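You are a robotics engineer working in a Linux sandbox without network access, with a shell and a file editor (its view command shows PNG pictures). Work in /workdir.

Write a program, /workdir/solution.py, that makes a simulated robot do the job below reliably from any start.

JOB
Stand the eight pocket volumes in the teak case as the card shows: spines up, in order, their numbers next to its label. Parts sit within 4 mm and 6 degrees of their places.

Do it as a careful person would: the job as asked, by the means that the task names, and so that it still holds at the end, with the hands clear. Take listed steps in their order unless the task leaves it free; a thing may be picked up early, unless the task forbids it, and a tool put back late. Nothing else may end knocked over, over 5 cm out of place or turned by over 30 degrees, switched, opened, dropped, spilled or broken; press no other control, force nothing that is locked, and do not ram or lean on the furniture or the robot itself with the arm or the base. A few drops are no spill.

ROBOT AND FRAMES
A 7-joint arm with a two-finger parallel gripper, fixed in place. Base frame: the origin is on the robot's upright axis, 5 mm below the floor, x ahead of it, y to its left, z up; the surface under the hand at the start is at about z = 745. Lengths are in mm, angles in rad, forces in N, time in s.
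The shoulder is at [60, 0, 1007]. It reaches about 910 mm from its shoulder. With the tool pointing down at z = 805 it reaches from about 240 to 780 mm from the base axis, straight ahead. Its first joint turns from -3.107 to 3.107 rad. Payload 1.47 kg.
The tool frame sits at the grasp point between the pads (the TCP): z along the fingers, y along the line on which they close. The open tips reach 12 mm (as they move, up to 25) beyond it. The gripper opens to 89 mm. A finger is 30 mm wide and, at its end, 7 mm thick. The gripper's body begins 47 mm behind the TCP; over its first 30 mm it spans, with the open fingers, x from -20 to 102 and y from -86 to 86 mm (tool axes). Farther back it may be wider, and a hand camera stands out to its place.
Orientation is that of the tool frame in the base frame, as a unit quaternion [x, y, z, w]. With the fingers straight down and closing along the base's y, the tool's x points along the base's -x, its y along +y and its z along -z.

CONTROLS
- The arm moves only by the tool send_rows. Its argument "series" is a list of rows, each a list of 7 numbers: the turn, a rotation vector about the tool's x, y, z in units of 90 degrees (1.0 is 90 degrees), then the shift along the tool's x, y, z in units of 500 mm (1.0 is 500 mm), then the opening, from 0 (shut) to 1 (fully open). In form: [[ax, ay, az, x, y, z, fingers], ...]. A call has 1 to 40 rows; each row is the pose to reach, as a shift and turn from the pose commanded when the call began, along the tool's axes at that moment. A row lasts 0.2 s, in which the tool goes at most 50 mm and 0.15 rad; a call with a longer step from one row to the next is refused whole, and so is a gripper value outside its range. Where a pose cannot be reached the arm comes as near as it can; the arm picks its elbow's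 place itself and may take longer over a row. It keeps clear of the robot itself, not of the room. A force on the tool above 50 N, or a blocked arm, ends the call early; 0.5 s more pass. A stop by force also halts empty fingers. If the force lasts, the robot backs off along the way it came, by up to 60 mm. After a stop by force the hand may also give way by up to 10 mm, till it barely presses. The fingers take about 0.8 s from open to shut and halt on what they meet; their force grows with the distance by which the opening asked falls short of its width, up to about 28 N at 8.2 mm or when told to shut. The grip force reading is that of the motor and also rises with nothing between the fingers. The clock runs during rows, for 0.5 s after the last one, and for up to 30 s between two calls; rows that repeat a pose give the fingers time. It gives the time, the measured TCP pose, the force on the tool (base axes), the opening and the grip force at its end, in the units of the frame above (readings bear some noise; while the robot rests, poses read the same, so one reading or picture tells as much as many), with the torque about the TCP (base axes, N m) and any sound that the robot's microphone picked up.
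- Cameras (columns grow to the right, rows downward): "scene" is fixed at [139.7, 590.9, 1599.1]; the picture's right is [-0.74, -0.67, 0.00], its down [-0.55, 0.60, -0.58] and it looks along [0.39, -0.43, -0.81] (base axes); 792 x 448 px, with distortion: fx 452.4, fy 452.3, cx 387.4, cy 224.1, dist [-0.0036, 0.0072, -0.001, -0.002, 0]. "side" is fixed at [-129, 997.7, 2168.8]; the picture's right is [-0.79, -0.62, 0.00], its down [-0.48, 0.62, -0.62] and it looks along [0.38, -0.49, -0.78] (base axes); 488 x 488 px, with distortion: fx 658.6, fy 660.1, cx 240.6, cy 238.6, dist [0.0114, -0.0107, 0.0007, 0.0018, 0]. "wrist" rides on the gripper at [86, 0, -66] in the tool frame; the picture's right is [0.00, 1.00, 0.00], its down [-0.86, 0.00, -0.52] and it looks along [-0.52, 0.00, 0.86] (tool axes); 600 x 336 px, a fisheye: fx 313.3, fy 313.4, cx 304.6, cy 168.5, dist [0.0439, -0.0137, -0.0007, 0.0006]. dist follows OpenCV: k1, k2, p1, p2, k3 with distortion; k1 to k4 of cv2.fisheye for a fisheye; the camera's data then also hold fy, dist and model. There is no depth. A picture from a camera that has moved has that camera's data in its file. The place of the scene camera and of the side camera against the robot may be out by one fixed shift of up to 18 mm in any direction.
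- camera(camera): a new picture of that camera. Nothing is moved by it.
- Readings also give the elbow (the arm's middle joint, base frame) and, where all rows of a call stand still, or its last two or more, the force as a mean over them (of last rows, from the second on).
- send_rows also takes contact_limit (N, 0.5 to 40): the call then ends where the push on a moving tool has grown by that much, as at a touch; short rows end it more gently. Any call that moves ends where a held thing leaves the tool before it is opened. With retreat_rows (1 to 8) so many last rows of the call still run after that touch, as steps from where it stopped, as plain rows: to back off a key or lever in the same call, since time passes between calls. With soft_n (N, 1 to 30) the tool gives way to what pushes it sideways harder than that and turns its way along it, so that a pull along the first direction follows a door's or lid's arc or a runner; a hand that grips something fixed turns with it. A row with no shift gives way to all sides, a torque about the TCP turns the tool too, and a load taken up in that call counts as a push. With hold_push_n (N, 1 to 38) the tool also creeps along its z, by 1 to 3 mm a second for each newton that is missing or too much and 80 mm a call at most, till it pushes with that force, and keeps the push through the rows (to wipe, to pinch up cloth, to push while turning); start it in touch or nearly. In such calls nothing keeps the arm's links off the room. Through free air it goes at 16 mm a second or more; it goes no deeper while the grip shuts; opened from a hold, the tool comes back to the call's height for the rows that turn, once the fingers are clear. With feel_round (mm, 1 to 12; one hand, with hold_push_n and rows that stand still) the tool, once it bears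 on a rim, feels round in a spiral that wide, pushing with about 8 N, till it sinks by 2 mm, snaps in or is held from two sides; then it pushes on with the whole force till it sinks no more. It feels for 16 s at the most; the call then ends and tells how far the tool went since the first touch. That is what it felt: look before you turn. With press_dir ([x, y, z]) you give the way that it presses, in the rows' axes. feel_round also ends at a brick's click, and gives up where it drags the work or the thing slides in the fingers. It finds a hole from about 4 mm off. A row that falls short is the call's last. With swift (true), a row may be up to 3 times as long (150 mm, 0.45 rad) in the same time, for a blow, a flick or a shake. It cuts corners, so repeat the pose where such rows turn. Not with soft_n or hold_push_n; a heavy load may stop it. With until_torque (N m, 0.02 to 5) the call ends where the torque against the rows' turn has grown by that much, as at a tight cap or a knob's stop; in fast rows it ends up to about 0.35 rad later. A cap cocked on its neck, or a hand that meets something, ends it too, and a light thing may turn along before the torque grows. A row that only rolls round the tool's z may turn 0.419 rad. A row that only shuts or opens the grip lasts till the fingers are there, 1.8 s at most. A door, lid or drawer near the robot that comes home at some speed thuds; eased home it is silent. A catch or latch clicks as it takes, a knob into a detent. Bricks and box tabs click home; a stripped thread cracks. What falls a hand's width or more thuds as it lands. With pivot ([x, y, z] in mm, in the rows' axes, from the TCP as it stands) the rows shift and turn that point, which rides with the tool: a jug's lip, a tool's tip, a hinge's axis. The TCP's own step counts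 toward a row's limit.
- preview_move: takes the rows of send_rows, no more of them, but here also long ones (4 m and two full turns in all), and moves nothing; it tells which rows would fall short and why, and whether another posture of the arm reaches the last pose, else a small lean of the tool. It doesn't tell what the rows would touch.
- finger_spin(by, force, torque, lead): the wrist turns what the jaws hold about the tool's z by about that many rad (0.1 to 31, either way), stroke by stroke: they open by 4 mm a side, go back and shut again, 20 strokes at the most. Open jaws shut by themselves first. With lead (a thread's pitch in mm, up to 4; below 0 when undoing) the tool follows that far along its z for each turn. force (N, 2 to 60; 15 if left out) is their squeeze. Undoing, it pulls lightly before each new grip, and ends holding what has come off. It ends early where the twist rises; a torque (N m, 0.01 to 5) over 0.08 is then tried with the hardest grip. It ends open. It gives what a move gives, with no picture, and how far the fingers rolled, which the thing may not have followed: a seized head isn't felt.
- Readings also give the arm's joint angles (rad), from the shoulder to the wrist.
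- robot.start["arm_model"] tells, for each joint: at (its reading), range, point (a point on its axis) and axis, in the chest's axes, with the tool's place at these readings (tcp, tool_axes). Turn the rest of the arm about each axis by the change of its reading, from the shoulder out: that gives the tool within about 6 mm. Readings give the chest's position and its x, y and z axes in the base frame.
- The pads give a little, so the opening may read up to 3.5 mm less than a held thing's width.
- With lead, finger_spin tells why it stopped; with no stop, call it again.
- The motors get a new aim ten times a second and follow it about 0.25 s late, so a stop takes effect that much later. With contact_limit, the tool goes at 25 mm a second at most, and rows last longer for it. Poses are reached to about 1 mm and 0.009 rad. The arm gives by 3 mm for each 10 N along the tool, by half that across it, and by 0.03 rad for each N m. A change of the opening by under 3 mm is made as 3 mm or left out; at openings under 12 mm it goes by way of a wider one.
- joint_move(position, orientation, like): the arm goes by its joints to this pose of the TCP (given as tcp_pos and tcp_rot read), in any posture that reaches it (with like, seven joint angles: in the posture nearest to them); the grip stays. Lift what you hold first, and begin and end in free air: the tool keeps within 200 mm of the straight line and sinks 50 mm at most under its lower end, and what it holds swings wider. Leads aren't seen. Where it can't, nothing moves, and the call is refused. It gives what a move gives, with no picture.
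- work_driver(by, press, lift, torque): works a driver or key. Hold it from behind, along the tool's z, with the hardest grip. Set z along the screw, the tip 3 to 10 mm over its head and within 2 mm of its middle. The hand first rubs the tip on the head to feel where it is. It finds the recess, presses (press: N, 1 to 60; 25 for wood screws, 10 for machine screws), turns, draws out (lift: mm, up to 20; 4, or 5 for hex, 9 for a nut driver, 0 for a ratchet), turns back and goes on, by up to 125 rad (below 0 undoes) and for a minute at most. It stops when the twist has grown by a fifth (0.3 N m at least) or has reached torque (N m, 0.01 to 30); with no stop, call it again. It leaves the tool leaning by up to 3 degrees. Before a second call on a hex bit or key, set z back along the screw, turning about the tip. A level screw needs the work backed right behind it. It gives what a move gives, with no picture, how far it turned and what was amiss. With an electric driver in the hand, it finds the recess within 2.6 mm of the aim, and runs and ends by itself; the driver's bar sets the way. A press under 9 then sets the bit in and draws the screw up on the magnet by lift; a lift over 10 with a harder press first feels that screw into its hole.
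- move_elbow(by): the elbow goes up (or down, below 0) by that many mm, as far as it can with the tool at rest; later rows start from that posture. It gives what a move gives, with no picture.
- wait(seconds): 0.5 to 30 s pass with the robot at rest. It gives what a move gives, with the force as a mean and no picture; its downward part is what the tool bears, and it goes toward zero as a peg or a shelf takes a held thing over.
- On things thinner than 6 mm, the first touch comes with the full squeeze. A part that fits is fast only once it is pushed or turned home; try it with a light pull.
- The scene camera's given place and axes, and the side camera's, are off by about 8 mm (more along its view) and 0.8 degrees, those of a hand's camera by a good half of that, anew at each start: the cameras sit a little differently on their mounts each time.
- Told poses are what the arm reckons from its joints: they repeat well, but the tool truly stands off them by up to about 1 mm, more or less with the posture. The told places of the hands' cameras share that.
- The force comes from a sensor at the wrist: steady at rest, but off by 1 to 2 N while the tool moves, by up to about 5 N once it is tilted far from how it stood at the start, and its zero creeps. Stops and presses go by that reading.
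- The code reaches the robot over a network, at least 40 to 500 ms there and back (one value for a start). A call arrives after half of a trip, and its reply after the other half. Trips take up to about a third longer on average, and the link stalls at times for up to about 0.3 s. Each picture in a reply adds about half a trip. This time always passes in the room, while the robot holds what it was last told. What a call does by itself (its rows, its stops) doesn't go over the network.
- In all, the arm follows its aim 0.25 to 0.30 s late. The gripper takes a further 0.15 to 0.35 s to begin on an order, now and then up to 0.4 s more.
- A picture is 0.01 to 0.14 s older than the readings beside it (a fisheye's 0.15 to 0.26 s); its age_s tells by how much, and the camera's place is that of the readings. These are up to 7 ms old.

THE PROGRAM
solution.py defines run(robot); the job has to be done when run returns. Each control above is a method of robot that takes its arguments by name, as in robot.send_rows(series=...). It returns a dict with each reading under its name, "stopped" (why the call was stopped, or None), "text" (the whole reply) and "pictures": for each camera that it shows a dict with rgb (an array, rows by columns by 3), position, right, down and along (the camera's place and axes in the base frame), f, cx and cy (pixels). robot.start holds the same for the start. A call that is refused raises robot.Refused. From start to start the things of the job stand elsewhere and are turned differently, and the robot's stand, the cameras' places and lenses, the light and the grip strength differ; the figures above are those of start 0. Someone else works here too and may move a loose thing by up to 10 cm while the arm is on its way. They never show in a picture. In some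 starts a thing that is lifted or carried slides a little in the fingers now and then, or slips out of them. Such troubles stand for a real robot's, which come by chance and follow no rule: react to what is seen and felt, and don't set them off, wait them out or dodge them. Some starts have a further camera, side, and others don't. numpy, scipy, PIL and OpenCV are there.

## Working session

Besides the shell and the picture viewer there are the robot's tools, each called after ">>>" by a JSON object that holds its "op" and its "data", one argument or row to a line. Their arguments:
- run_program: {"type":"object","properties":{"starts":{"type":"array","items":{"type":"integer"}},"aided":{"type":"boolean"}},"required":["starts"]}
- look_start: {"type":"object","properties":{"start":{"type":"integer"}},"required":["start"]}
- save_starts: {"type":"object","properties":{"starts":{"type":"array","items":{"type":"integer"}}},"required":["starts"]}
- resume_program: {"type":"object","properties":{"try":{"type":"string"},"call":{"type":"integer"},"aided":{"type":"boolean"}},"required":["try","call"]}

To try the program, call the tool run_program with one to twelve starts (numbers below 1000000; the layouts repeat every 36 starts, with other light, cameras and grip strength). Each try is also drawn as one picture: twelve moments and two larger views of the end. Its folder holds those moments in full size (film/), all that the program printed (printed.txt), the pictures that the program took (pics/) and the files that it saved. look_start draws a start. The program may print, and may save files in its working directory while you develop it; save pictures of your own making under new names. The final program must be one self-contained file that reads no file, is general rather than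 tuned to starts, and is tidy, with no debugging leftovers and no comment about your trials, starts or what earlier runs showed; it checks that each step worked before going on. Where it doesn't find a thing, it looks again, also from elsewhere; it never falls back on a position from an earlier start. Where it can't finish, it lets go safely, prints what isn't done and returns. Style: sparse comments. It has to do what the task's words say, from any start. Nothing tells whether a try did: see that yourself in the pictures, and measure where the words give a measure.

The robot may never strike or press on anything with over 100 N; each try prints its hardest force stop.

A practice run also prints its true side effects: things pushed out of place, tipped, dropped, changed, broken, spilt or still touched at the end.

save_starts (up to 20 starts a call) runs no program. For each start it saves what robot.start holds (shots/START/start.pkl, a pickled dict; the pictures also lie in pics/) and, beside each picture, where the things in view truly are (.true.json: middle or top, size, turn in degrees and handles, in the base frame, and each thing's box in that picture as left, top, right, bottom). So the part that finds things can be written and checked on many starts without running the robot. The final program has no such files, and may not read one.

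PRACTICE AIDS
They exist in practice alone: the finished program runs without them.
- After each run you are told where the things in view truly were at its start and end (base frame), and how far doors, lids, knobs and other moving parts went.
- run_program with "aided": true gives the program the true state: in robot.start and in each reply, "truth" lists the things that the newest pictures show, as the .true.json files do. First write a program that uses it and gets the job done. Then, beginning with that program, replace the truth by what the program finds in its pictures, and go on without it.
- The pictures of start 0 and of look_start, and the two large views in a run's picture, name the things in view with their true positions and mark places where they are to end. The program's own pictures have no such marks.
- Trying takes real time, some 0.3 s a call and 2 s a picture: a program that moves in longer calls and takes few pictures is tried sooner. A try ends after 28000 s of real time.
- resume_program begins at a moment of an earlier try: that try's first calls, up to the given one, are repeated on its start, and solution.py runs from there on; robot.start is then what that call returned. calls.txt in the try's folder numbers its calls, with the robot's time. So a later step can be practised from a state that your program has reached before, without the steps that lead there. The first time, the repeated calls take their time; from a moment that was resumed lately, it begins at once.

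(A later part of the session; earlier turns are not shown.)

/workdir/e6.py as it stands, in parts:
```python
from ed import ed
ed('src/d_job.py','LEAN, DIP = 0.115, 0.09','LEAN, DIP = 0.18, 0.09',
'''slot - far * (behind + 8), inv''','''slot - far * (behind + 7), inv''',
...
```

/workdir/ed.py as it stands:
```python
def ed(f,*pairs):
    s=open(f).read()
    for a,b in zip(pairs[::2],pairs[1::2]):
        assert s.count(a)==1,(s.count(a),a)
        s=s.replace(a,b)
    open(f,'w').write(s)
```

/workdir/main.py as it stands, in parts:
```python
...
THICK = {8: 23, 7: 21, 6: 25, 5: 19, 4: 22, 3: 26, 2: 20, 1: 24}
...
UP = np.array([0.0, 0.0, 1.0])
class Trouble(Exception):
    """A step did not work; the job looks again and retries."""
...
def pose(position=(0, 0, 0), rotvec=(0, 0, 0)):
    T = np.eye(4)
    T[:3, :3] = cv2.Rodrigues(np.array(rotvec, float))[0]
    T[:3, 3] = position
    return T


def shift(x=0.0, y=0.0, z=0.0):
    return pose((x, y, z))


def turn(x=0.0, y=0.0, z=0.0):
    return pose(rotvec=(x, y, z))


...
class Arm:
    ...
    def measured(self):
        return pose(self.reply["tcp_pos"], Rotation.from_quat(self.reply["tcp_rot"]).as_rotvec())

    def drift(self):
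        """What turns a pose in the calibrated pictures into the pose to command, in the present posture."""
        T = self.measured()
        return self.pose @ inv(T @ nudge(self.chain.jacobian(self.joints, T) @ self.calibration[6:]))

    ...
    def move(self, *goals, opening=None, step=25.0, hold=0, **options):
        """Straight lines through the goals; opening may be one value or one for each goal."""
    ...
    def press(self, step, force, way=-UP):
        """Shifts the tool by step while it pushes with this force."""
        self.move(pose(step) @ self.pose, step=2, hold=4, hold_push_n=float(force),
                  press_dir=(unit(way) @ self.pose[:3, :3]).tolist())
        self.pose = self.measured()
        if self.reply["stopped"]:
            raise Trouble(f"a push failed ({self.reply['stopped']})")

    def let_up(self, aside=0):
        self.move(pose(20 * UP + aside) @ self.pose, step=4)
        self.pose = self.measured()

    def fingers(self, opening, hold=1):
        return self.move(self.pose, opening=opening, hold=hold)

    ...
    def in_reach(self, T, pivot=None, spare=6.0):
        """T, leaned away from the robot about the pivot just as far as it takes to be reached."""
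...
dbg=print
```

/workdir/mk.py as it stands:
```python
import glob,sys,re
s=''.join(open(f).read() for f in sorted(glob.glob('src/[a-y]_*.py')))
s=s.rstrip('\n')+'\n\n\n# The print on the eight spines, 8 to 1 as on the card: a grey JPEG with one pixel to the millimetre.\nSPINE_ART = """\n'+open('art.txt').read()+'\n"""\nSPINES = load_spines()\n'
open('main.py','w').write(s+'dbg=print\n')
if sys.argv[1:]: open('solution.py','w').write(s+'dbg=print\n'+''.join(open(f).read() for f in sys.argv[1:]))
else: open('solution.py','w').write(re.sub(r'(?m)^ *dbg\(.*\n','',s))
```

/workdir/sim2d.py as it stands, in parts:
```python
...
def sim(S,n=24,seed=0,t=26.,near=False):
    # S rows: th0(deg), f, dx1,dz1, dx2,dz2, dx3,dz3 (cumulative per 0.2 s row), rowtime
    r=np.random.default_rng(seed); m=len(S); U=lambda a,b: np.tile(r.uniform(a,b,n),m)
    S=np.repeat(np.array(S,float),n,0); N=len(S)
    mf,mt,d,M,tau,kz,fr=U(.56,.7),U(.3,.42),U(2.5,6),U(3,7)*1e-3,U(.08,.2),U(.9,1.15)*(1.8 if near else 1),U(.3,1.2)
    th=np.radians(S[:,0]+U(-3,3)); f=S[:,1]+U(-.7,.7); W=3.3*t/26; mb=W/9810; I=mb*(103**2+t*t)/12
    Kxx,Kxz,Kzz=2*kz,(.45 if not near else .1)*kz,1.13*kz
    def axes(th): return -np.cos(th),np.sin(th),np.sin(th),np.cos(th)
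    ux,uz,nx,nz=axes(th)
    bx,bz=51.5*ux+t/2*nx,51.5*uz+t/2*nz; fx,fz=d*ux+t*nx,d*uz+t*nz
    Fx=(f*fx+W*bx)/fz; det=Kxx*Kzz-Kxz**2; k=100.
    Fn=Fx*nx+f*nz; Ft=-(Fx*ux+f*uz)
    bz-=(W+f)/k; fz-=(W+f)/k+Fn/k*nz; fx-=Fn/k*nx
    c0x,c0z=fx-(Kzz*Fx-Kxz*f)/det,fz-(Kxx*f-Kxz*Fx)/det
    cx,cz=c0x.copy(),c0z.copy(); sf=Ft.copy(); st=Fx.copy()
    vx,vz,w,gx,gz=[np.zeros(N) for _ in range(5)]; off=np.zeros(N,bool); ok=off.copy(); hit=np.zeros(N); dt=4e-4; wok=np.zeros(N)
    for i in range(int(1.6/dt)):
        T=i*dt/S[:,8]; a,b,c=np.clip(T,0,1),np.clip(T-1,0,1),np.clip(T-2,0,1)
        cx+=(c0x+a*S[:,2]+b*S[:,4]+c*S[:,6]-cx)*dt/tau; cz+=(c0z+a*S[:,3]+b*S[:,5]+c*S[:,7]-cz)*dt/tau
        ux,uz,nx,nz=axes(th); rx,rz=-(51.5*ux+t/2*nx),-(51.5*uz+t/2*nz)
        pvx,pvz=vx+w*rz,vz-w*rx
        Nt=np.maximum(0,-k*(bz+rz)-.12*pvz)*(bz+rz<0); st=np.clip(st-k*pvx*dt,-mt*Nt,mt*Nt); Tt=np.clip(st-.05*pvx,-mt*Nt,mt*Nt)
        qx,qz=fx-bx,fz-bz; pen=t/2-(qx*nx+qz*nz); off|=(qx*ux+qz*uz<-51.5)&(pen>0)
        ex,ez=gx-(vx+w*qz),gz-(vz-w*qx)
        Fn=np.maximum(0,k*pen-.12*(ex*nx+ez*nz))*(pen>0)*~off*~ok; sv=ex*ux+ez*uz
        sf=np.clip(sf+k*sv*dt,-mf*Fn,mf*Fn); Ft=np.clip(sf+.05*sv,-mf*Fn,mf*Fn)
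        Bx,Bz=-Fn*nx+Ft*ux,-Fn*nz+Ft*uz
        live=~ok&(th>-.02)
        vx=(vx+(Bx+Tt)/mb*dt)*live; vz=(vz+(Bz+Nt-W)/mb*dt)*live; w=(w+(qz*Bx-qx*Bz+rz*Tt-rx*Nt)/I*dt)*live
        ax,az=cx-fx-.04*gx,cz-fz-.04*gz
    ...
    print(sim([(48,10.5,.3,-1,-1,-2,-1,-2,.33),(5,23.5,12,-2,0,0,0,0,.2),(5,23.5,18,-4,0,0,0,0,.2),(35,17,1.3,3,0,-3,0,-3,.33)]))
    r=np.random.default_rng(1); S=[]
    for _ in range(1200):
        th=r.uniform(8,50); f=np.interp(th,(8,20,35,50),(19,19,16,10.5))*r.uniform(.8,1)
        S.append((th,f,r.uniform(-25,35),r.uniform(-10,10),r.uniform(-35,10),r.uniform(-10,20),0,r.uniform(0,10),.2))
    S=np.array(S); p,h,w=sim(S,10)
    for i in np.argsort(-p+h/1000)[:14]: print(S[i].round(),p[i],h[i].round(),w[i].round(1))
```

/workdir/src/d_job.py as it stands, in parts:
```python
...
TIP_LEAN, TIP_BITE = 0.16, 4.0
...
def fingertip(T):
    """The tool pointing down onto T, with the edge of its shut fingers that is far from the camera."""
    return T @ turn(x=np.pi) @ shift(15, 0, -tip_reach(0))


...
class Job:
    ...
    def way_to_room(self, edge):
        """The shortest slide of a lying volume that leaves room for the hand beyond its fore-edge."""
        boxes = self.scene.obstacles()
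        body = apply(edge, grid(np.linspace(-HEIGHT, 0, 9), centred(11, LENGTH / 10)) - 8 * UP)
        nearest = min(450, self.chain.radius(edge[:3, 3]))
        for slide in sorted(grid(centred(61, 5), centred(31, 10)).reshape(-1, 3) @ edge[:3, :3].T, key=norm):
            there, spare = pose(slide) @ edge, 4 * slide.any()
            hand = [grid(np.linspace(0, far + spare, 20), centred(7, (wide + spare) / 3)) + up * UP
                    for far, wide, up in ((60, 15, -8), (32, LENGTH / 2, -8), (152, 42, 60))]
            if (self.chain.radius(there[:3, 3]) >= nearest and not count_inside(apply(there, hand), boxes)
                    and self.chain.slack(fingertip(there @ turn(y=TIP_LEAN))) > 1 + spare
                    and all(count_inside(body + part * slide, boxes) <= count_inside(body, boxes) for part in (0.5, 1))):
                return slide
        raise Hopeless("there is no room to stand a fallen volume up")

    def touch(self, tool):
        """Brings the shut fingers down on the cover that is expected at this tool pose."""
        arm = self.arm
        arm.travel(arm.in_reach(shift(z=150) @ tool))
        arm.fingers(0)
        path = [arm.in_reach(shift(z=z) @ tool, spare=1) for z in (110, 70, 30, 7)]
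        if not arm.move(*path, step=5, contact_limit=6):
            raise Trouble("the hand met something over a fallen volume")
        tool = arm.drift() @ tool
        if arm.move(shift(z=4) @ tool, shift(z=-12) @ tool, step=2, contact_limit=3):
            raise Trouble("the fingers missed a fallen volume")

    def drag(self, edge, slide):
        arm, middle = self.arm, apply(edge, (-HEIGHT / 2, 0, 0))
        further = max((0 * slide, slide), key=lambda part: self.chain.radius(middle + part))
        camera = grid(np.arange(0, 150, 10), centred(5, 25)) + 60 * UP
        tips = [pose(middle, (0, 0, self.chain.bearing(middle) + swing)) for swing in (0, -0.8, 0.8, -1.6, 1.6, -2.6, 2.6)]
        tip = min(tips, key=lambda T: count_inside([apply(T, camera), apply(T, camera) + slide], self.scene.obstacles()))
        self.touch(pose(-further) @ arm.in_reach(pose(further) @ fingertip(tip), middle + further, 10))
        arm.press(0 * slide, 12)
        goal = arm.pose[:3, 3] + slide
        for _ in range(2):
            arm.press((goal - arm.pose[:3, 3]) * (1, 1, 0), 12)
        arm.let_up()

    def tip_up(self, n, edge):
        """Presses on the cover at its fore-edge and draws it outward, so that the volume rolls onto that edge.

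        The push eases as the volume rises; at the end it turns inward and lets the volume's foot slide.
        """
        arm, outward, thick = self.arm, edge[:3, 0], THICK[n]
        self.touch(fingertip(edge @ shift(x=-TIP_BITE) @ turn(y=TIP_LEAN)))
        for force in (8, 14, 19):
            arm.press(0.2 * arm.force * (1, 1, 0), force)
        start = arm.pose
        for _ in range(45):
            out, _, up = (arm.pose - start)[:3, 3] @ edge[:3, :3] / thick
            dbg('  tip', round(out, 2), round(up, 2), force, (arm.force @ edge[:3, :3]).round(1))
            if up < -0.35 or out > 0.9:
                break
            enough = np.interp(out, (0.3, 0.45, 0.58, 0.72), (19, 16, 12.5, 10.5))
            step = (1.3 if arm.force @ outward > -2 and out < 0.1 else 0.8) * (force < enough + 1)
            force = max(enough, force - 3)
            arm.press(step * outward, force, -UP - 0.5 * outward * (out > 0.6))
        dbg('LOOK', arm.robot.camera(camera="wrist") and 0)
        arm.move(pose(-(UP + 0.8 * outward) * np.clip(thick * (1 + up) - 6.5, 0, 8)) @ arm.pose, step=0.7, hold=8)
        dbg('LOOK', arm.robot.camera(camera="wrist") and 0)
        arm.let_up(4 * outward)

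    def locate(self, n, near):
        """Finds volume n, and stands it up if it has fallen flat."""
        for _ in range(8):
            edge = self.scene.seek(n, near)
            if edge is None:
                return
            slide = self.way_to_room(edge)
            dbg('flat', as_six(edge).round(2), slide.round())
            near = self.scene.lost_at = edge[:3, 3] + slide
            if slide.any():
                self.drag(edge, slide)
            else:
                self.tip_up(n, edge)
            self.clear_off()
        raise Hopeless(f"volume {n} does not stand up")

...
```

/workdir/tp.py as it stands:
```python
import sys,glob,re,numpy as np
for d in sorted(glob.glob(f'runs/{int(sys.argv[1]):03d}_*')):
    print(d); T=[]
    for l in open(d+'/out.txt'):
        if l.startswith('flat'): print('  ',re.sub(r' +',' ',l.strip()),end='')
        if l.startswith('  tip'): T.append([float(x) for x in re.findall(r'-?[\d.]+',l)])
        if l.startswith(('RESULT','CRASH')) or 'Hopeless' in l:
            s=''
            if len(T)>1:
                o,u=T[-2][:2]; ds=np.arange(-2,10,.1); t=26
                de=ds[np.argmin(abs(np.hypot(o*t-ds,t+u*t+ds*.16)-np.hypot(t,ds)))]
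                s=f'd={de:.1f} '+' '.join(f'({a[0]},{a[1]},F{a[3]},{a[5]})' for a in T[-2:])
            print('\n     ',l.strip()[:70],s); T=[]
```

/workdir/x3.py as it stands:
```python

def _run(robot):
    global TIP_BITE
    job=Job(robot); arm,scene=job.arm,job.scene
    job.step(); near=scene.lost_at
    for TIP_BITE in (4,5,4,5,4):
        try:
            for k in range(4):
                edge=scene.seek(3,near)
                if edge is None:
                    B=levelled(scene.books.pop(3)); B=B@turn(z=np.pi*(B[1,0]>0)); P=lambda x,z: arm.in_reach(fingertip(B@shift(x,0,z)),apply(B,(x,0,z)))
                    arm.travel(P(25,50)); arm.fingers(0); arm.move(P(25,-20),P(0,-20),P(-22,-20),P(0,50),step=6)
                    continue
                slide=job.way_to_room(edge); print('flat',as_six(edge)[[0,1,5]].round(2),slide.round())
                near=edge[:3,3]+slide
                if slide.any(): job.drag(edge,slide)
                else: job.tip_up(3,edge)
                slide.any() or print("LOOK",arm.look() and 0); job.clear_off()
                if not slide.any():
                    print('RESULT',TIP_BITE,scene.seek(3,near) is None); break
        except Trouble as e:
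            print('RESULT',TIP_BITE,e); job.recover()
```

>>> {"op": "run_program", "data": {
  "starts": [11,83],
  "aided": true
}}

```text
start 11: the program ran to its end; ended at 633 s after 304 calls; force stops 0; side effects: none; picture: runs/032_start11/film.png
truly, at the start (base frame, mm): teak book case middle [313.0, 411.0, 781.0], turned 63.0 degrees; pocket volume middle [30.0, 749.0, 754.0], turned 143.0 degrees; pocket volume middle [135.0, 618.0, 802.0], turned 128.0 degrees; pocket volume middle [168.0, 575.0, 802.0], turned -52.0 degrees; pocket volume middle [201.0, 532.0, 802.0], turned -52.0 degrees; pocket volume middle [486.0, 295.0, 802.0], turned -60.0 degrees; pocket volume middle [513.0, 248.0, 802.0], turned 120.0 degrees; pocket volume middle [540.0, 202.0, 802.0], turned -60.0 degrees; pocket volume middle [566.0, 155.0, 802.0], turned -60.0 degrees; sorting stand middle [152.0, 596.0, 760.0], turned -52.0 degrees
truly, at the end (base frame, mm): teak book case middle [313.0, 411.0, 781.0], turned 63.0 degrees; pocket volume middle [-21.0, 828.0, 754.0], turned 109.0 degrees; pocket volume middle [135.0, 618.0, 802.0], turned 128.0 degrees; pocket volume middle [168.0, 575.0, 802.0], turned -52.0 degrees; pocket volume middle [201.0, 532.0, 802.0], turned -52.0 degrees; pocket volume middle [486.0, 295.0, 802.0], turned -60.0 degrees; pocket volume middle [513.0, 248.0, 802.0], turned 120.0 degrees; pocket volume middle [540.0, 202.0, 802.0], turned -60.0 degrees; pocket volume middle [566.0, 155.0, 802.0], turned -60.0 degrees; blue guide board middle [-60.0, 989.0, 794.0], turned -45.0 degrees; green guide board middle [-38.0, 1010.0, 794.0], turned -45.0 degrees; white guide board middle [-17.0, 1031.0, 794.0], turned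 -45.0 degrees; sorting stand middle [152.0, 596.0, 760.0], turned -52.0 degrees; slotted stand middle [-95.0, 1066.0, 752.0], turned -45.0 degrees; brass drawer rod middle [-325.0, 950.0, 763.0], turned -45.0 degrees; pink guide board middle [-173.0, 1102.0, 794.0], turned -45.0 degrees

start 83: the program ran to its end; ended at 633 s after 305 calls; force stops 0; side effects: none; picture: runs/032_start83/film.png
truly, at the start (base frame, mm): teak book case middle [313.0, 411.0, 781.0], turned 63.0 degrees; pocket volume middle [30.0, 749.0, 754.0], turned 143.0 degrees; pocket volume middle [135.0, 618.0, 802.0], turned 128.0 degrees; pocket volume middle [168.0, 575.0, 802.0], turned -52.0 degrees; pocket volume middle [201.0, 532.0, 802.0], turned -52.0 degrees; pocket volume middle [486.0, 295.0, 802.0], turned -60.0 degrees; pocket volume middle [513.0, 248.0, 802.0], turned 120.0 degrees; pocket volume middle [540.0, 202.0, 802.0], turned -60.0 degrees; pocket volume middle [566.0, 155.0, 802.0], turned -60.0 degrees; sorting stand middle [152.0, 596.0, 760.0], turned -52.0 degrees; picture card middle [480.0, 701.0, 873.0], turned -43.0 degrees
truly, at the end (base frame, mm): teak book case middle [313.0, 411.0, 781.0], turned 63.0 degrees; pocket volume middle [-1.0, 769.0, 792.0], turned -71.0 degrees; pocket volume middle [135.0, 618.0, 802.0], turned 128.0 degrees; pocket volume middle [168.0, 575.0, 802.0], turned -52.0 degrees; pocket volume middle [201.0, 532.0, 802.0], turned -52.0 degrees; pocket volume middle [486.0, 295.0, 802.0], turned -60.0 degrees; pocket volume middle [513.0, 248.0, 802.0], turned 120.0 degrees; pocket volume middle [540.0, 202.0, 802.0], turned -60.0 degrees; pocket volume middle [566.0, 155.0, 802.0], turned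 -60.0 degrees; sorting stand middle [152.0, 596.0, 760.0], turned -52.0 degrees; blue guide board middle [-60.0, 989.0, 794.0], turned -45.0 degrees; green guide board middle [-38.0, 1010.0, 794.0], turned -45.0 degrees; white guide board middle [-17.0, 1031.0, 794.0], turned -45.0 degrees; brass drawer rod middle [-325.0, 950.0, 763.0], turned -45.0 degrees
```

```bash
cd /workdir && python3 tp.py 32 | grep -E 'RES|runs'
```

```text
runs/032_start11
      RESULT 4 False d=3.8 (0.81,-0.26,F4.3,9.7) (0.81,-0.72,F0.3,0.7)
      RESULT 5 False d=5.6 (0.71,-0.14,F2.4,12.1) (0.84,-0.66,F-0.7,0.3)
      RESULT 4 True d=3.5 (0.76,-0.23,F3.7,10.2) (0.74,-0.77,F-0.9,0.4)
      RESULT 5 True d=5.5 (0.88,-0.26,F2.9,8.8) (0.88,-0.73,F-0.8,-0.1)
      RESULT 4 False d=4.4 (0.66,-0.14,F2.3,12.3) (0.9,-0.6,F-0.7,0.2)
runs/032_start83
      RESULT 4 True d=4.1 (0.82,-0.26,F4.0,8.6) (0.81,-0.77,F-0.0,-0.2)
      RESULT 5 True d=4.4 (0.82,-0.25,F4.3,9.5) (0.81,-0.75,F-0.1,0.2)
      RESULT 4 False d=3.6 (0.79,-0.25,F4.4,9.3) (0.8,-0.67,F-0.1,0.5)
      RESULT 5 True d=4.7 (0.82,-0.24,F3.5,9.6) (0.8,-0.72,F0.5,0.5)
      RESULT 4 True d=2.6 (0.74,-0.24,F3.9,10.5) (0.84,-0.68,F0.6,-0.1)
```

```bash
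cd /workdir && python3 - <<'EOF'
from ed import ed
ed('sim2d.py','mf,mt,d,M,tau,kz,fr=U(.56,.7)','drop=U(0,.5); mf,mt0,d,M,tau,kz,fr=U(.55,.7)','        Nt=np.maximum','        mt=mt0*(1-drop*np.minimum(1,abs(pvx)/15)); Nt=np.maximum')
s=open('sim2d.py').read()
s=s[:s.index('    r=np.random.default_rng(1)')]+'''    r=np.random.default_rng(1)
    mu=np.array([28,.9,10,-4,-8,6,4.]); sd=np.array([12,.1,8,6,14,8,4.])
    def mk(X):
        th=np.clip(X[:,0],5,50); f=np.interp(th,(8,20,35,50),(19,19,16,10.5))*np.clip(X[:,1],.7,1)
        return np.c_[th,f,X[:,2:6],0*th,X[:,6],.2+0*th]
    X=mu+sd*r.normal(size=(700,7))
    for it in range(7):
        S=mk(X); p,h,w=sim(S,40,it); sc=p-np.maximum(h-100,0)/400-np.maximum(w-4.5,0)/20
        top=np.argsort(-sc)[:40]; print(mk(X[top]).mean(0).round(1),p[top].mean().round(2),h[top].mean().round(),w[top].mean().round(1))
        X=r.multivariate_normal(X[top].mean(0),np.cov(X[top].T)*1.3,500)
'''
open('sim2d.py','w').write(s)
EOF
time python3 sim2d.py
```

```text
(array([0.21, 0.67, 0.67, 0.17]), array([ 15.61, 292.18, 313.02, 103.94]), array([2.16, 6.73, 7.29, 4.36]))
[25.1 16.3 11.2 -8.7 -2.9  6.2  0.   4.6  0.2] 0.89 137.0 5.2
[23.9 16.8 10.9 -7.3 -2.   7.4  0.   6.   0.2] 0.92 120.0 5.8
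[21.  17.5 10.6 -7.3  4.   9.   0.   8.4  0.2] 0.96 99.0 5.1
[20.2 18.2 10.4 -6.5  4.4  9.8  0.   8.8  0.2] 0.99 82.0 4.5
[20.2 18.4  9.8 -5.9  6.3  9.3  0.   7.6  0.2] 0.96 101.0 5.4
[19.9 18.6  9.9 -5.   6.1  9.   0.   9.3  0.2] 0.98 67.0 5.3
[17.8 18.8 10.7 -4.7  5.2  9.3  0.   7.9  0.2] 0.99 95.0 4.5
real	1m5.716s
user	1m5.410s
sys	0m0.248s
```

```bash
cd /workdir && cp src/d_job.py /tmp/d_job_quasi.py && python3 - <<'EOF'
s=open('src/d_job.py').read()
a=s.index('    def tip_up'); b=s.index('    def locate(')
s=s[:a]+'''    def tip_up(self, n, edge):
        """Presses on the cover at its fore-edge and draws it outward till the spine rises; one stroke rolls it upright."""
        arm, outward, thick = self.arm, edge[:3, 0], THICK[n]
        self.touch(fingertip(edge @ shift(x=-TIP_BITE) @ turn(y=TIP_LEAN)))
        for force in (8, 14, 19):
            arm.press(0.2 * arm.force * (1, 1, 0), force)
        start = arm.pose
        for _ in range(30):
            out, _, up = (arm.pose - start)[:3, 3] @ edge[:3, :3] / thick
            dbg('  tip', round(out, 2), round(up, 2), force, (arm.force @ edge[:3, :3]).round(1))
            if out > 0.27:
                break
            arm.press((1.3 if arm.force @ outward > -2 and out < 0.1 else 0.8) * outward, force)
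        if up > -0.2:
            stroke = [pose(thick * (x * outward + z * UP)) @ arm.pose for x, z in ((0.4, -0.2), (0.61, 0.15), (0.61, 0.46))]
            arm.move(*stroke, hold=12)
        dbg('  tip', *((arm.measured() - start)[:3, 3] @ edge[:3, :3] / thick).round(2)[::2], force, (arm.force @ edge[:3, :3]).round(1))
        dbg('LOOK', arm.robot.camera(camera="wrist") and 0)
        arm.let_up(2 * outward)

'''+s[b:]
open('src/d_job.py','w').write(s)
EOF
python3 mk.py dbg.py x3.py
```

```text
(no output)
```

>>> {"op": "run_program", "data": {
  "starts": [11,83],
  "aided": true
}}

```text
start 11: the program ran to its end; ended at 503 s after 222 calls; force stops 2, the hardest at 50 N; side effects: none; picture: runs/033_start11/film.png
truly, at the start (base frame, mm): teak book case middle [313.0, 411.0, 781.0], turned 63.0 degrees; pocket volume middle [30.0, 749.0, 754.0], turned 143.0 degrees; pocket volume middle [135.0, 618.0, 802.0], turned 128.0 degrees; pocket volume middle [168.0, 575.0, 802.0], turned -52.0 degrees; pocket volume middle [201.0, 532.0, 802.0], turned -52.0 degrees; pocket volume middle [486.0, 295.0, 802.0], turned -60.0 degrees; pocket volume middle [513.0, 248.0, 802.0], turned 120.0 degrees; pocket volume middle [540.0, 202.0, 802.0], turned -60.0 degrees; pocket volume middle [566.0, 155.0, 802.0], turned -60.0 degrees; sorting stand middle [152.0, 596.0, 760.0], turned -52.0 degrees
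truly, at the end (base frame, mm): teak book case middle [313.0, 411.0, 781.0], turned 63.0 degrees; pocket volume middle [19.0, 751.0, 792.0], turned -66.0 degrees; pocket volume middle [135.0, 618.0, 802.0], turned 128.0 degrees; pocket volume middle [168.0, 575.0, 802.0], turned -52.0 degrees; pocket volume middle [201.0, 532.0, 802.0], turned -52.0 degrees; pocket volume middle [486.0, 295.0, 802.0], turned -60.0 degrees; pocket volume middle [513.0, 248.0, 802.0], turned 120.0 degrees; pocket volume middle [540.0, 202.0, 802.0], turned -60.0 degrees; pocket volume middle [566.0, 155.0, 802.0], turned -60.0 degrees; sorting stand middle [152.0, 596.0, 760.0], turned -52.0 degrees; blue guide board middle [-60.0, 989.0, 794.0], turned -45.0 degrees; green guide board middle [-38.0, 1010.0, 794.0], turned -45.0 degrees; white guide board middle [-17.0, 1031.0, 794.0], turned -45.0 degrees

start 83: the program ran to its end; ended at 442 s after 189 calls; force stops 1, the hardest at 50 N; side effects: none; picture: runs/033_start83/film.png
truly, at the start (base frame, mm): teak book case middle [313.0, 411.0, 781.0], turned 63.0 degrees; pocket volume middle [30.0, 749.0, 754.0], turned 143.0 degrees; pocket volume middle [135.0, 618.0, 802.0], turned 128.0 degrees; pocket volume middle [168.0, 575.0, 802.0], turned -52.0 degrees; pocket volume middle [201.0, 532.0, 802.0], turned -52.0 degrees; pocket volume middle [486.0, 295.0, 802.0], turned -60.0 degrees; pocket volume middle [513.0, 248.0, 802.0], turned 120.0 degrees; pocket volume middle [540.0, 202.0, 802.0], turned -60.0 degrees; pocket volume middle [566.0, 155.0, 802.0], turned -60.0 degrees; sorting stand middle [152.0, 596.0, 760.0], turned -52.0 degrees; picture card middle [480.0, 701.0, 873.0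], turned -43.0 degrees
truly, at the end (base frame, mm): teak book case middle [313.0, 411.0, 781.0], turned 63.0 degrees; pocket volume middle [-43.0, 755.0, 792.0], turned -59.0 degrees; pocket volume middle [135.0, 618.0, 802.0], turned 128.0 degrees; pocket volume middle [168.0, 575.0, 802.0], turned -52.0 degrees; pocket volume middle [201.0, 532.0, 802.0], turned -52.0 degrees; pocket volume middle [486.0, 295.0, 802.0], turned -60.0 degrees; pocket volume middle [513.0, 248.0, 802.0], turned 120.0 degrees; pocket volume middle [540.0, 202.0, 802.0], turned -60.0 degrees; pocket volume middle [566.0, 155.0, 802.0], turned -60.0 degrees; blue guide board middle [-60.0, 989.0, 794.0], turned -45.0 degrees; sorting stand middle [152.0, 596.0, 760.0], turned -52.0 degrees; green guide board middle [-38.0, 1010.0, 794.0], turned -45.0 degrees; white guide board middle [-17.0, 1031.0, 794.0], turned -45.0 degrees; brass drawer rod middle [-325.0, 950.0, 763.0], turned -45.0 degrees
```

```bash
cd /workdir && python3 tp.py 33 | grep -E 'RES|runs'
```

```text
runs/033_start11
      RESULT 4 True d=3.1 (0.31,-0.03,F-3.0,18.5) (1.26,-0.36,F-0.4,-0.2)
      RESULT 5 True d=2.0 (0.28,-0.03,F-4.8,18.7) (1.22,-0.39,F-1.0,-0.4)
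      RESULT 4 True d=0.5 (0.29,-0.04,F-3.6,18.9) (1.15,-0.82,F-1.3,1.0)
      RESULT 5 True d=2.8 (0.3,-0.03,F-4.2,19.0) (1.21,-0.36,F-0.7,-0.1)
      RESULT 4 True d=1.5 (0.31,-0.04,F-3.5,18.6) (1.18,-0.85,F-0.6,0.5)
runs/033_start83
      RESULT 4 the fingers missed a fallen volume 
      RESULT 5 True d=-1.3 (0.29,-0.05,F-4.1,19.0) (1.2,-0.4,F-0.4,-0.1)
      RESULT 4 True d=-0.6 (0.27,-0.04,F-2.8,19.3) (1.18,-0.39,F0.0,-0.2)
      RESULT 5 True d=0.5 (0.29,-0.04,F-3.5,18.9) (1.22,-0.4,F0.1,0.0)
      RESULT 4 True d=2.4 (0.29,-0.03,F-2.6,18.2) (1.15,-0.8,F-0.7,0.9)
```

```bash
cd /workdir && grep -B5 -A4 'fingers missed' runs/030_start11/out.txt | cut -c1-210; grep -B6 -A3 'fingers missed' runs/033_start83/out.txt | cut -c1-210
```

```text
flat [ 14.78 772.62  -1.14] [0. 0. 0.]
#229 join t481.5 [21.3,759.1,936.5] F[0.3,1.1,0.6] T[-0.19,0.06,0.02] g89.0/0.0 
#230 send t483.6 [21.1,758.9,937.2] F[0.3,0.8,0.3] T[-0.13,0.08,0.01] g0.0/23.2 
#231 send t490.5 [21.4,759.9,794.4] F[0.4,1.1,0.2] T[-0.17,0.07,0.03] g0.0/22.6 
#232 send t493.4 [20.4,759.0,775.3] F[0.6,0.9,0.1] T[-0.15,0.1,0.03] g0.0/22.4 
RESULT 4 the fingers missed a fallen volume
#233 send t498.2 [20.4,756.1,928.7] F[0.0,1.0,0.1] T[-0.16,0.03,0.01] g0.0/21.9 
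#234 join t502.1 [17.2,733.6,1043.2] F[0.2,0.7,0.7] T[-0.14,0.05,0.02] g0.0/22.7 
#235 send t504.1 [16.9,733.4,1043.2] F[0.4,0.8,0.2] T[-0.13,0.09,0.04] g89.0/0.0 
#236 camera
#39 camera
flat [ 25.85 750.48  -1.07] [0. 0. 0.]
#40 join t110.0 [33.0,737.4,938.5] F[0.0,0.2,-0.1] T[-0.02,0.01,0.01] g88.7/0.1 
#41 send t112.0 [33.2,737.9,938.4] F[-0.2,0.0,0.0] T[0.0,-0.03,0.01] g0.0/23.4 
#42 send t119.1 [33.4,737.4,795.7] F[0.1,0.2,-0.2] T[-0.02,0.01,0.02] g0.0/22.8 
#43 send t122.0 [34.3,738.2,776.8] F[-0.1,0.2,0.0] T[-0.03,-0.02,0.01] g0.0/22.6 
RESULT 4 the fingers missed a fallen volume
#44 send t125.8 [34.3,737.7,929.9] F[0.1,0.1,-0.8] T[0.0,0.0,0.02] g0.0/23.2 
#45 join t129.6 [27.8,710.9,1045.2] F[-0.1,0.4,0.1] T[-0.05,-0.02,0.01] g0.0/22.8 
#46 send t131.7 [27.7,710.8,1045.0] F[-0.1,0.3,-0.1] T[-0.01,-0.02,0.01] g88.7/0.0 
```

```bash
cd /workdir && python3 - <<'EOF'
from ed import ed
ed('src/d_job.py','''    def touch(self, tool):
        """Brings the shut fingers down on the cover that is expected at this tool pose."""
        arm = self.arm
''','''    def come_over(self, tool):
        """Brings the shut fingers to just above this pose; gives the pose corrected for the arm's drift."""
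        arm = self.arm
''','''        tool = arm.drift() @ tool
        if arm.move(shift(z=4)''','''        return arm.drift() @ tool

    def touch_cover(self, tool):
        if self.arm.move(shift(z=4)''',
'''        self.touch(pose(-further) @ arm.in_reach(pose(further) @ fingertip(tip), middle + further, 10))
''','''        tool = pose(-further) @ arm.in_reach(pose(further) @ fingertip(tip), middle + further, 10)
        self.touch_cover(self.come_over(tool))
''',
'''        self.touch(fingertip(edge @ shift(x=-TIP_BITE) @ turn(y=TIP_LEAN)))
''','''        beside = self.come_over(fingertip(edge @ shift(x=8) @ turn(y=TIP_LEAN)))
        # A small shove puts the fore-edge exactly at the fingers.
        shove = [pose(x * outward + z * UP) @ beside for x, z in ((0, -9), (-13, -9), (-13, -9), (-13, -9), (-12, 5))]
        if not arm.move(*shove, step=3, contact_limit=7):
            raise Trouble("the hand met something beside a fallen volume")
        self.touch_cover(pose(-(13 + TIP_BITE) * outward) @ beside)
''',
'((0.4, -0.2), (0.61, 0.15), (0.61, 0.46))','((0.4, -0.14), (0.6, 0.26), (0.6, 0.5))',
'fingertip(there @ turn(y=TIP_LEAN))) > 1 + spare','fingertip(there @ turn(y=TIP_LEAN))) > 5 + spare')
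ed('x3.py','(4,5,4,5,4)','(4,4,4,4)')
EOF
python3 mk.py dbg.py x3.py
```

```text
(no output)
```

>>> {"op": "run_program", "data": {
  "starts": [83,119],
  "aided": true
}}

```text
start 83: the program ran to its end; ended at 460 s after 198 calls; force stops 0; side effects: none; picture: runs/034_start83/film.png
truly, at the start (base frame, mm): teak book case middle [313.0, 411.0, 781.0], turned 63.0 degrees; pocket volume middle [30.0, 749.0, 754.0], turned 143.0 degrees; pocket volume middle [135.0, 618.0, 802.0], turned 128.0 degrees; pocket volume middle [168.0, 575.0, 802.0], turned -52.0 degrees; pocket volume middle [201.0, 532.0, 802.0], turned -52.0 degrees; pocket volume middle [486.0, 295.0, 802.0], turned -60.0 degrees; pocket volume middle [513.0, 248.0, 802.0], turned 120.0 degrees; pocket volume middle [540.0, 202.0, 802.0], turned -60.0 degrees; pocket volume middle [566.0, 155.0, 802.0], turned -60.0 degrees; sorting stand middle [152.0, 596.0, 760.0], turned -52.0 degrees; picture card middle [480.0, 701.0, 873.0], turned -43.0 degrees
truly, at the end (base frame, mm): teak book case middle [313.0, 411.0, 781.0], turned 63.0 degrees; pocket volume middle [24.0, 759.0, 792.0], turned -61.0 degrees; pocket volume middle [135.0, 618.0, 802.0], turned 128.0 degrees; pocket volume middle [168.0, 575.0, 802.0], turned -52.0 degrees; pocket volume middle [201.0, 532.0, 802.0], turned -52.0 degrees; pocket volume middle [486.0, 295.0, 802.0], turned -60.0 degrees; pocket volume middle [513.0, 248.0, 802.0], turned 120.0 degrees; pocket volume middle [540.0, 202.0, 802.0], turned -60.0 degrees; pocket volume middle [566.0, 155.0, 802.0], turned -60.0 degrees; sorting stand middle [152.0, 596.0, 760.0], turned -52.0 degrees; blue guide board middle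 [-60.0, 989.0, 794.0], turned -45.0 degrees; green guide board middle [-38.0, 1010.0, 794.0], turned -45.0 degrees; white guide board middle [-17.0, 1031.0, 794.0], turned -45.0 degrees

start 119: the program ran to its end; ended at 435 s after 195 calls; force stops 0; side effects: none; picture: runs/034_start119/film.png
truly, at the start (base frame, mm): teak book case middle [313.0, 411.0, 781.0], turned 63.0 degrees; pocket volume middle [30.0, 749.0, 754.0], turned 143.0 degrees; pocket volume middle [135.0, 618.0, 802.0], turned 128.0 degrees; pocket volume middle [168.0, 575.0, 802.0], turned -52.0 degrees; pocket volume middle [201.0, 532.0, 802.0], turned -52.0 degrees; pocket volume middle [486.0, 295.0, 802.0], turned -60.0 degrees; pocket volume middle [513.0, 248.0, 802.0], turned 120.0 degrees; pocket volume middle [540.0, 202.0, 802.0], turned -60.0 degrees; pocket volume middle [566.0, 155.0, 802.0], turned -60.0 degrees; sorting stand middle [526.0, 225.0, 760.0], turned -60.0 degrees; new cover middle [700.0, -13.0, 747.0], turned -48.0 degrees; thumb nut middle [816.0, 125.0, 747.0], turned -45.0 degrees
truly, at the end (base frame, mm): teak book case middle [313.0, 411.0, 781.0], turned 63.0 degrees; pocket volume middle [19.0, 761.0, 792.0], turned -65.0 degrees; pocket volume middle [135.0, 618.0, 802.0], turned 128.0 degrees; pocket volume middle [168.0, 575.0, 802.0], turned -52.0 degrees; pocket volume middle [201.0, 532.0, 802.0], turned -52.0 degrees; pocket volume middle [486.0, 295.0, 802.0], turned -60.0 degrees; pocket volume middle [513.0, 248.0, 802.0], turned 120.0 degrees; pocket volume middle [540.0, 202.0, 802.0], turned -60.0 degrees; pocket volume middle [566.0, 155.0, 802.0], turned -60.0 degrees; sorting stand middle [152.0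, 596.0, 760.0], turned -52.0 degrees; blue guide board middle [-60.0, 989.0, 794.0], turned -45.0 degrees; green guide board middle [-38.0, 1010.0, 794.0], turned -45.0 degrees; white guide board middle [-17.0, 1031.0, 794.0], turned -45.0 degrees
```

```bash
cd /workdir && python3 tp.py 34 | grep -E 'RES|runs|Hope'
```

```text
runs/034_start119
      RESULT 4 True d=2.0 (0.36,-0.05,F-1.7,18.7) (1.24,-0.37,F0.0,-0.3)
      RESULT 4 False d=3.5 (0.37,-0.04,F-1.0,18.7) (1.21,-0.33,F0.1,-0.6)
      RESULT 4 True d=0.5 (0.29,-0.04,F-2.9,18.9) (1.22,-0.39,F0.3,-0.5)
      RESULT 4 True d=-2.0 (0.27,-0.05,F-3.7,19.2) (1.2,-0.4,F0.0,-0.5)
runs/034_start83
      RESULT 4 True d=2.0 (0.28,-0.03,F-3.3,18.8) (1.2,-0.33,F-0.1,-0.3)
      RESULT 4 True d=2.4 (0.29,-0.03,F-3.7,18.1) (1.18,-0.34,F-0.0,-0.3)
      RESULT 4 True d=2.7 (0.38,-0.05,F-1.4,19.2) (1.24,-0.33,F-0.1,0.1)
      RESULT 4 True d=-0.6 (0.27,-0.04,F-4.1,18.8) (1.17,-0.32,F-0.2,0.3)
```

```bash
cd /workdir && python3 - <<'EOF'
from ed import ed
ed('src/d_job.py','((0.4, -0.14), (0.6, 0.26), (0.6, 0.5))','((0.4, -0.16), (0.58, 0.22), (0.58, 0.5))','''        dbg('LOOK', arm.robot.camera(camera="wrist") and 0)
''','')
EOF
rm -rf src_bak3; cp -r src src_bak3; python3 mk.py dbg.py
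```

```text
(no output)
```

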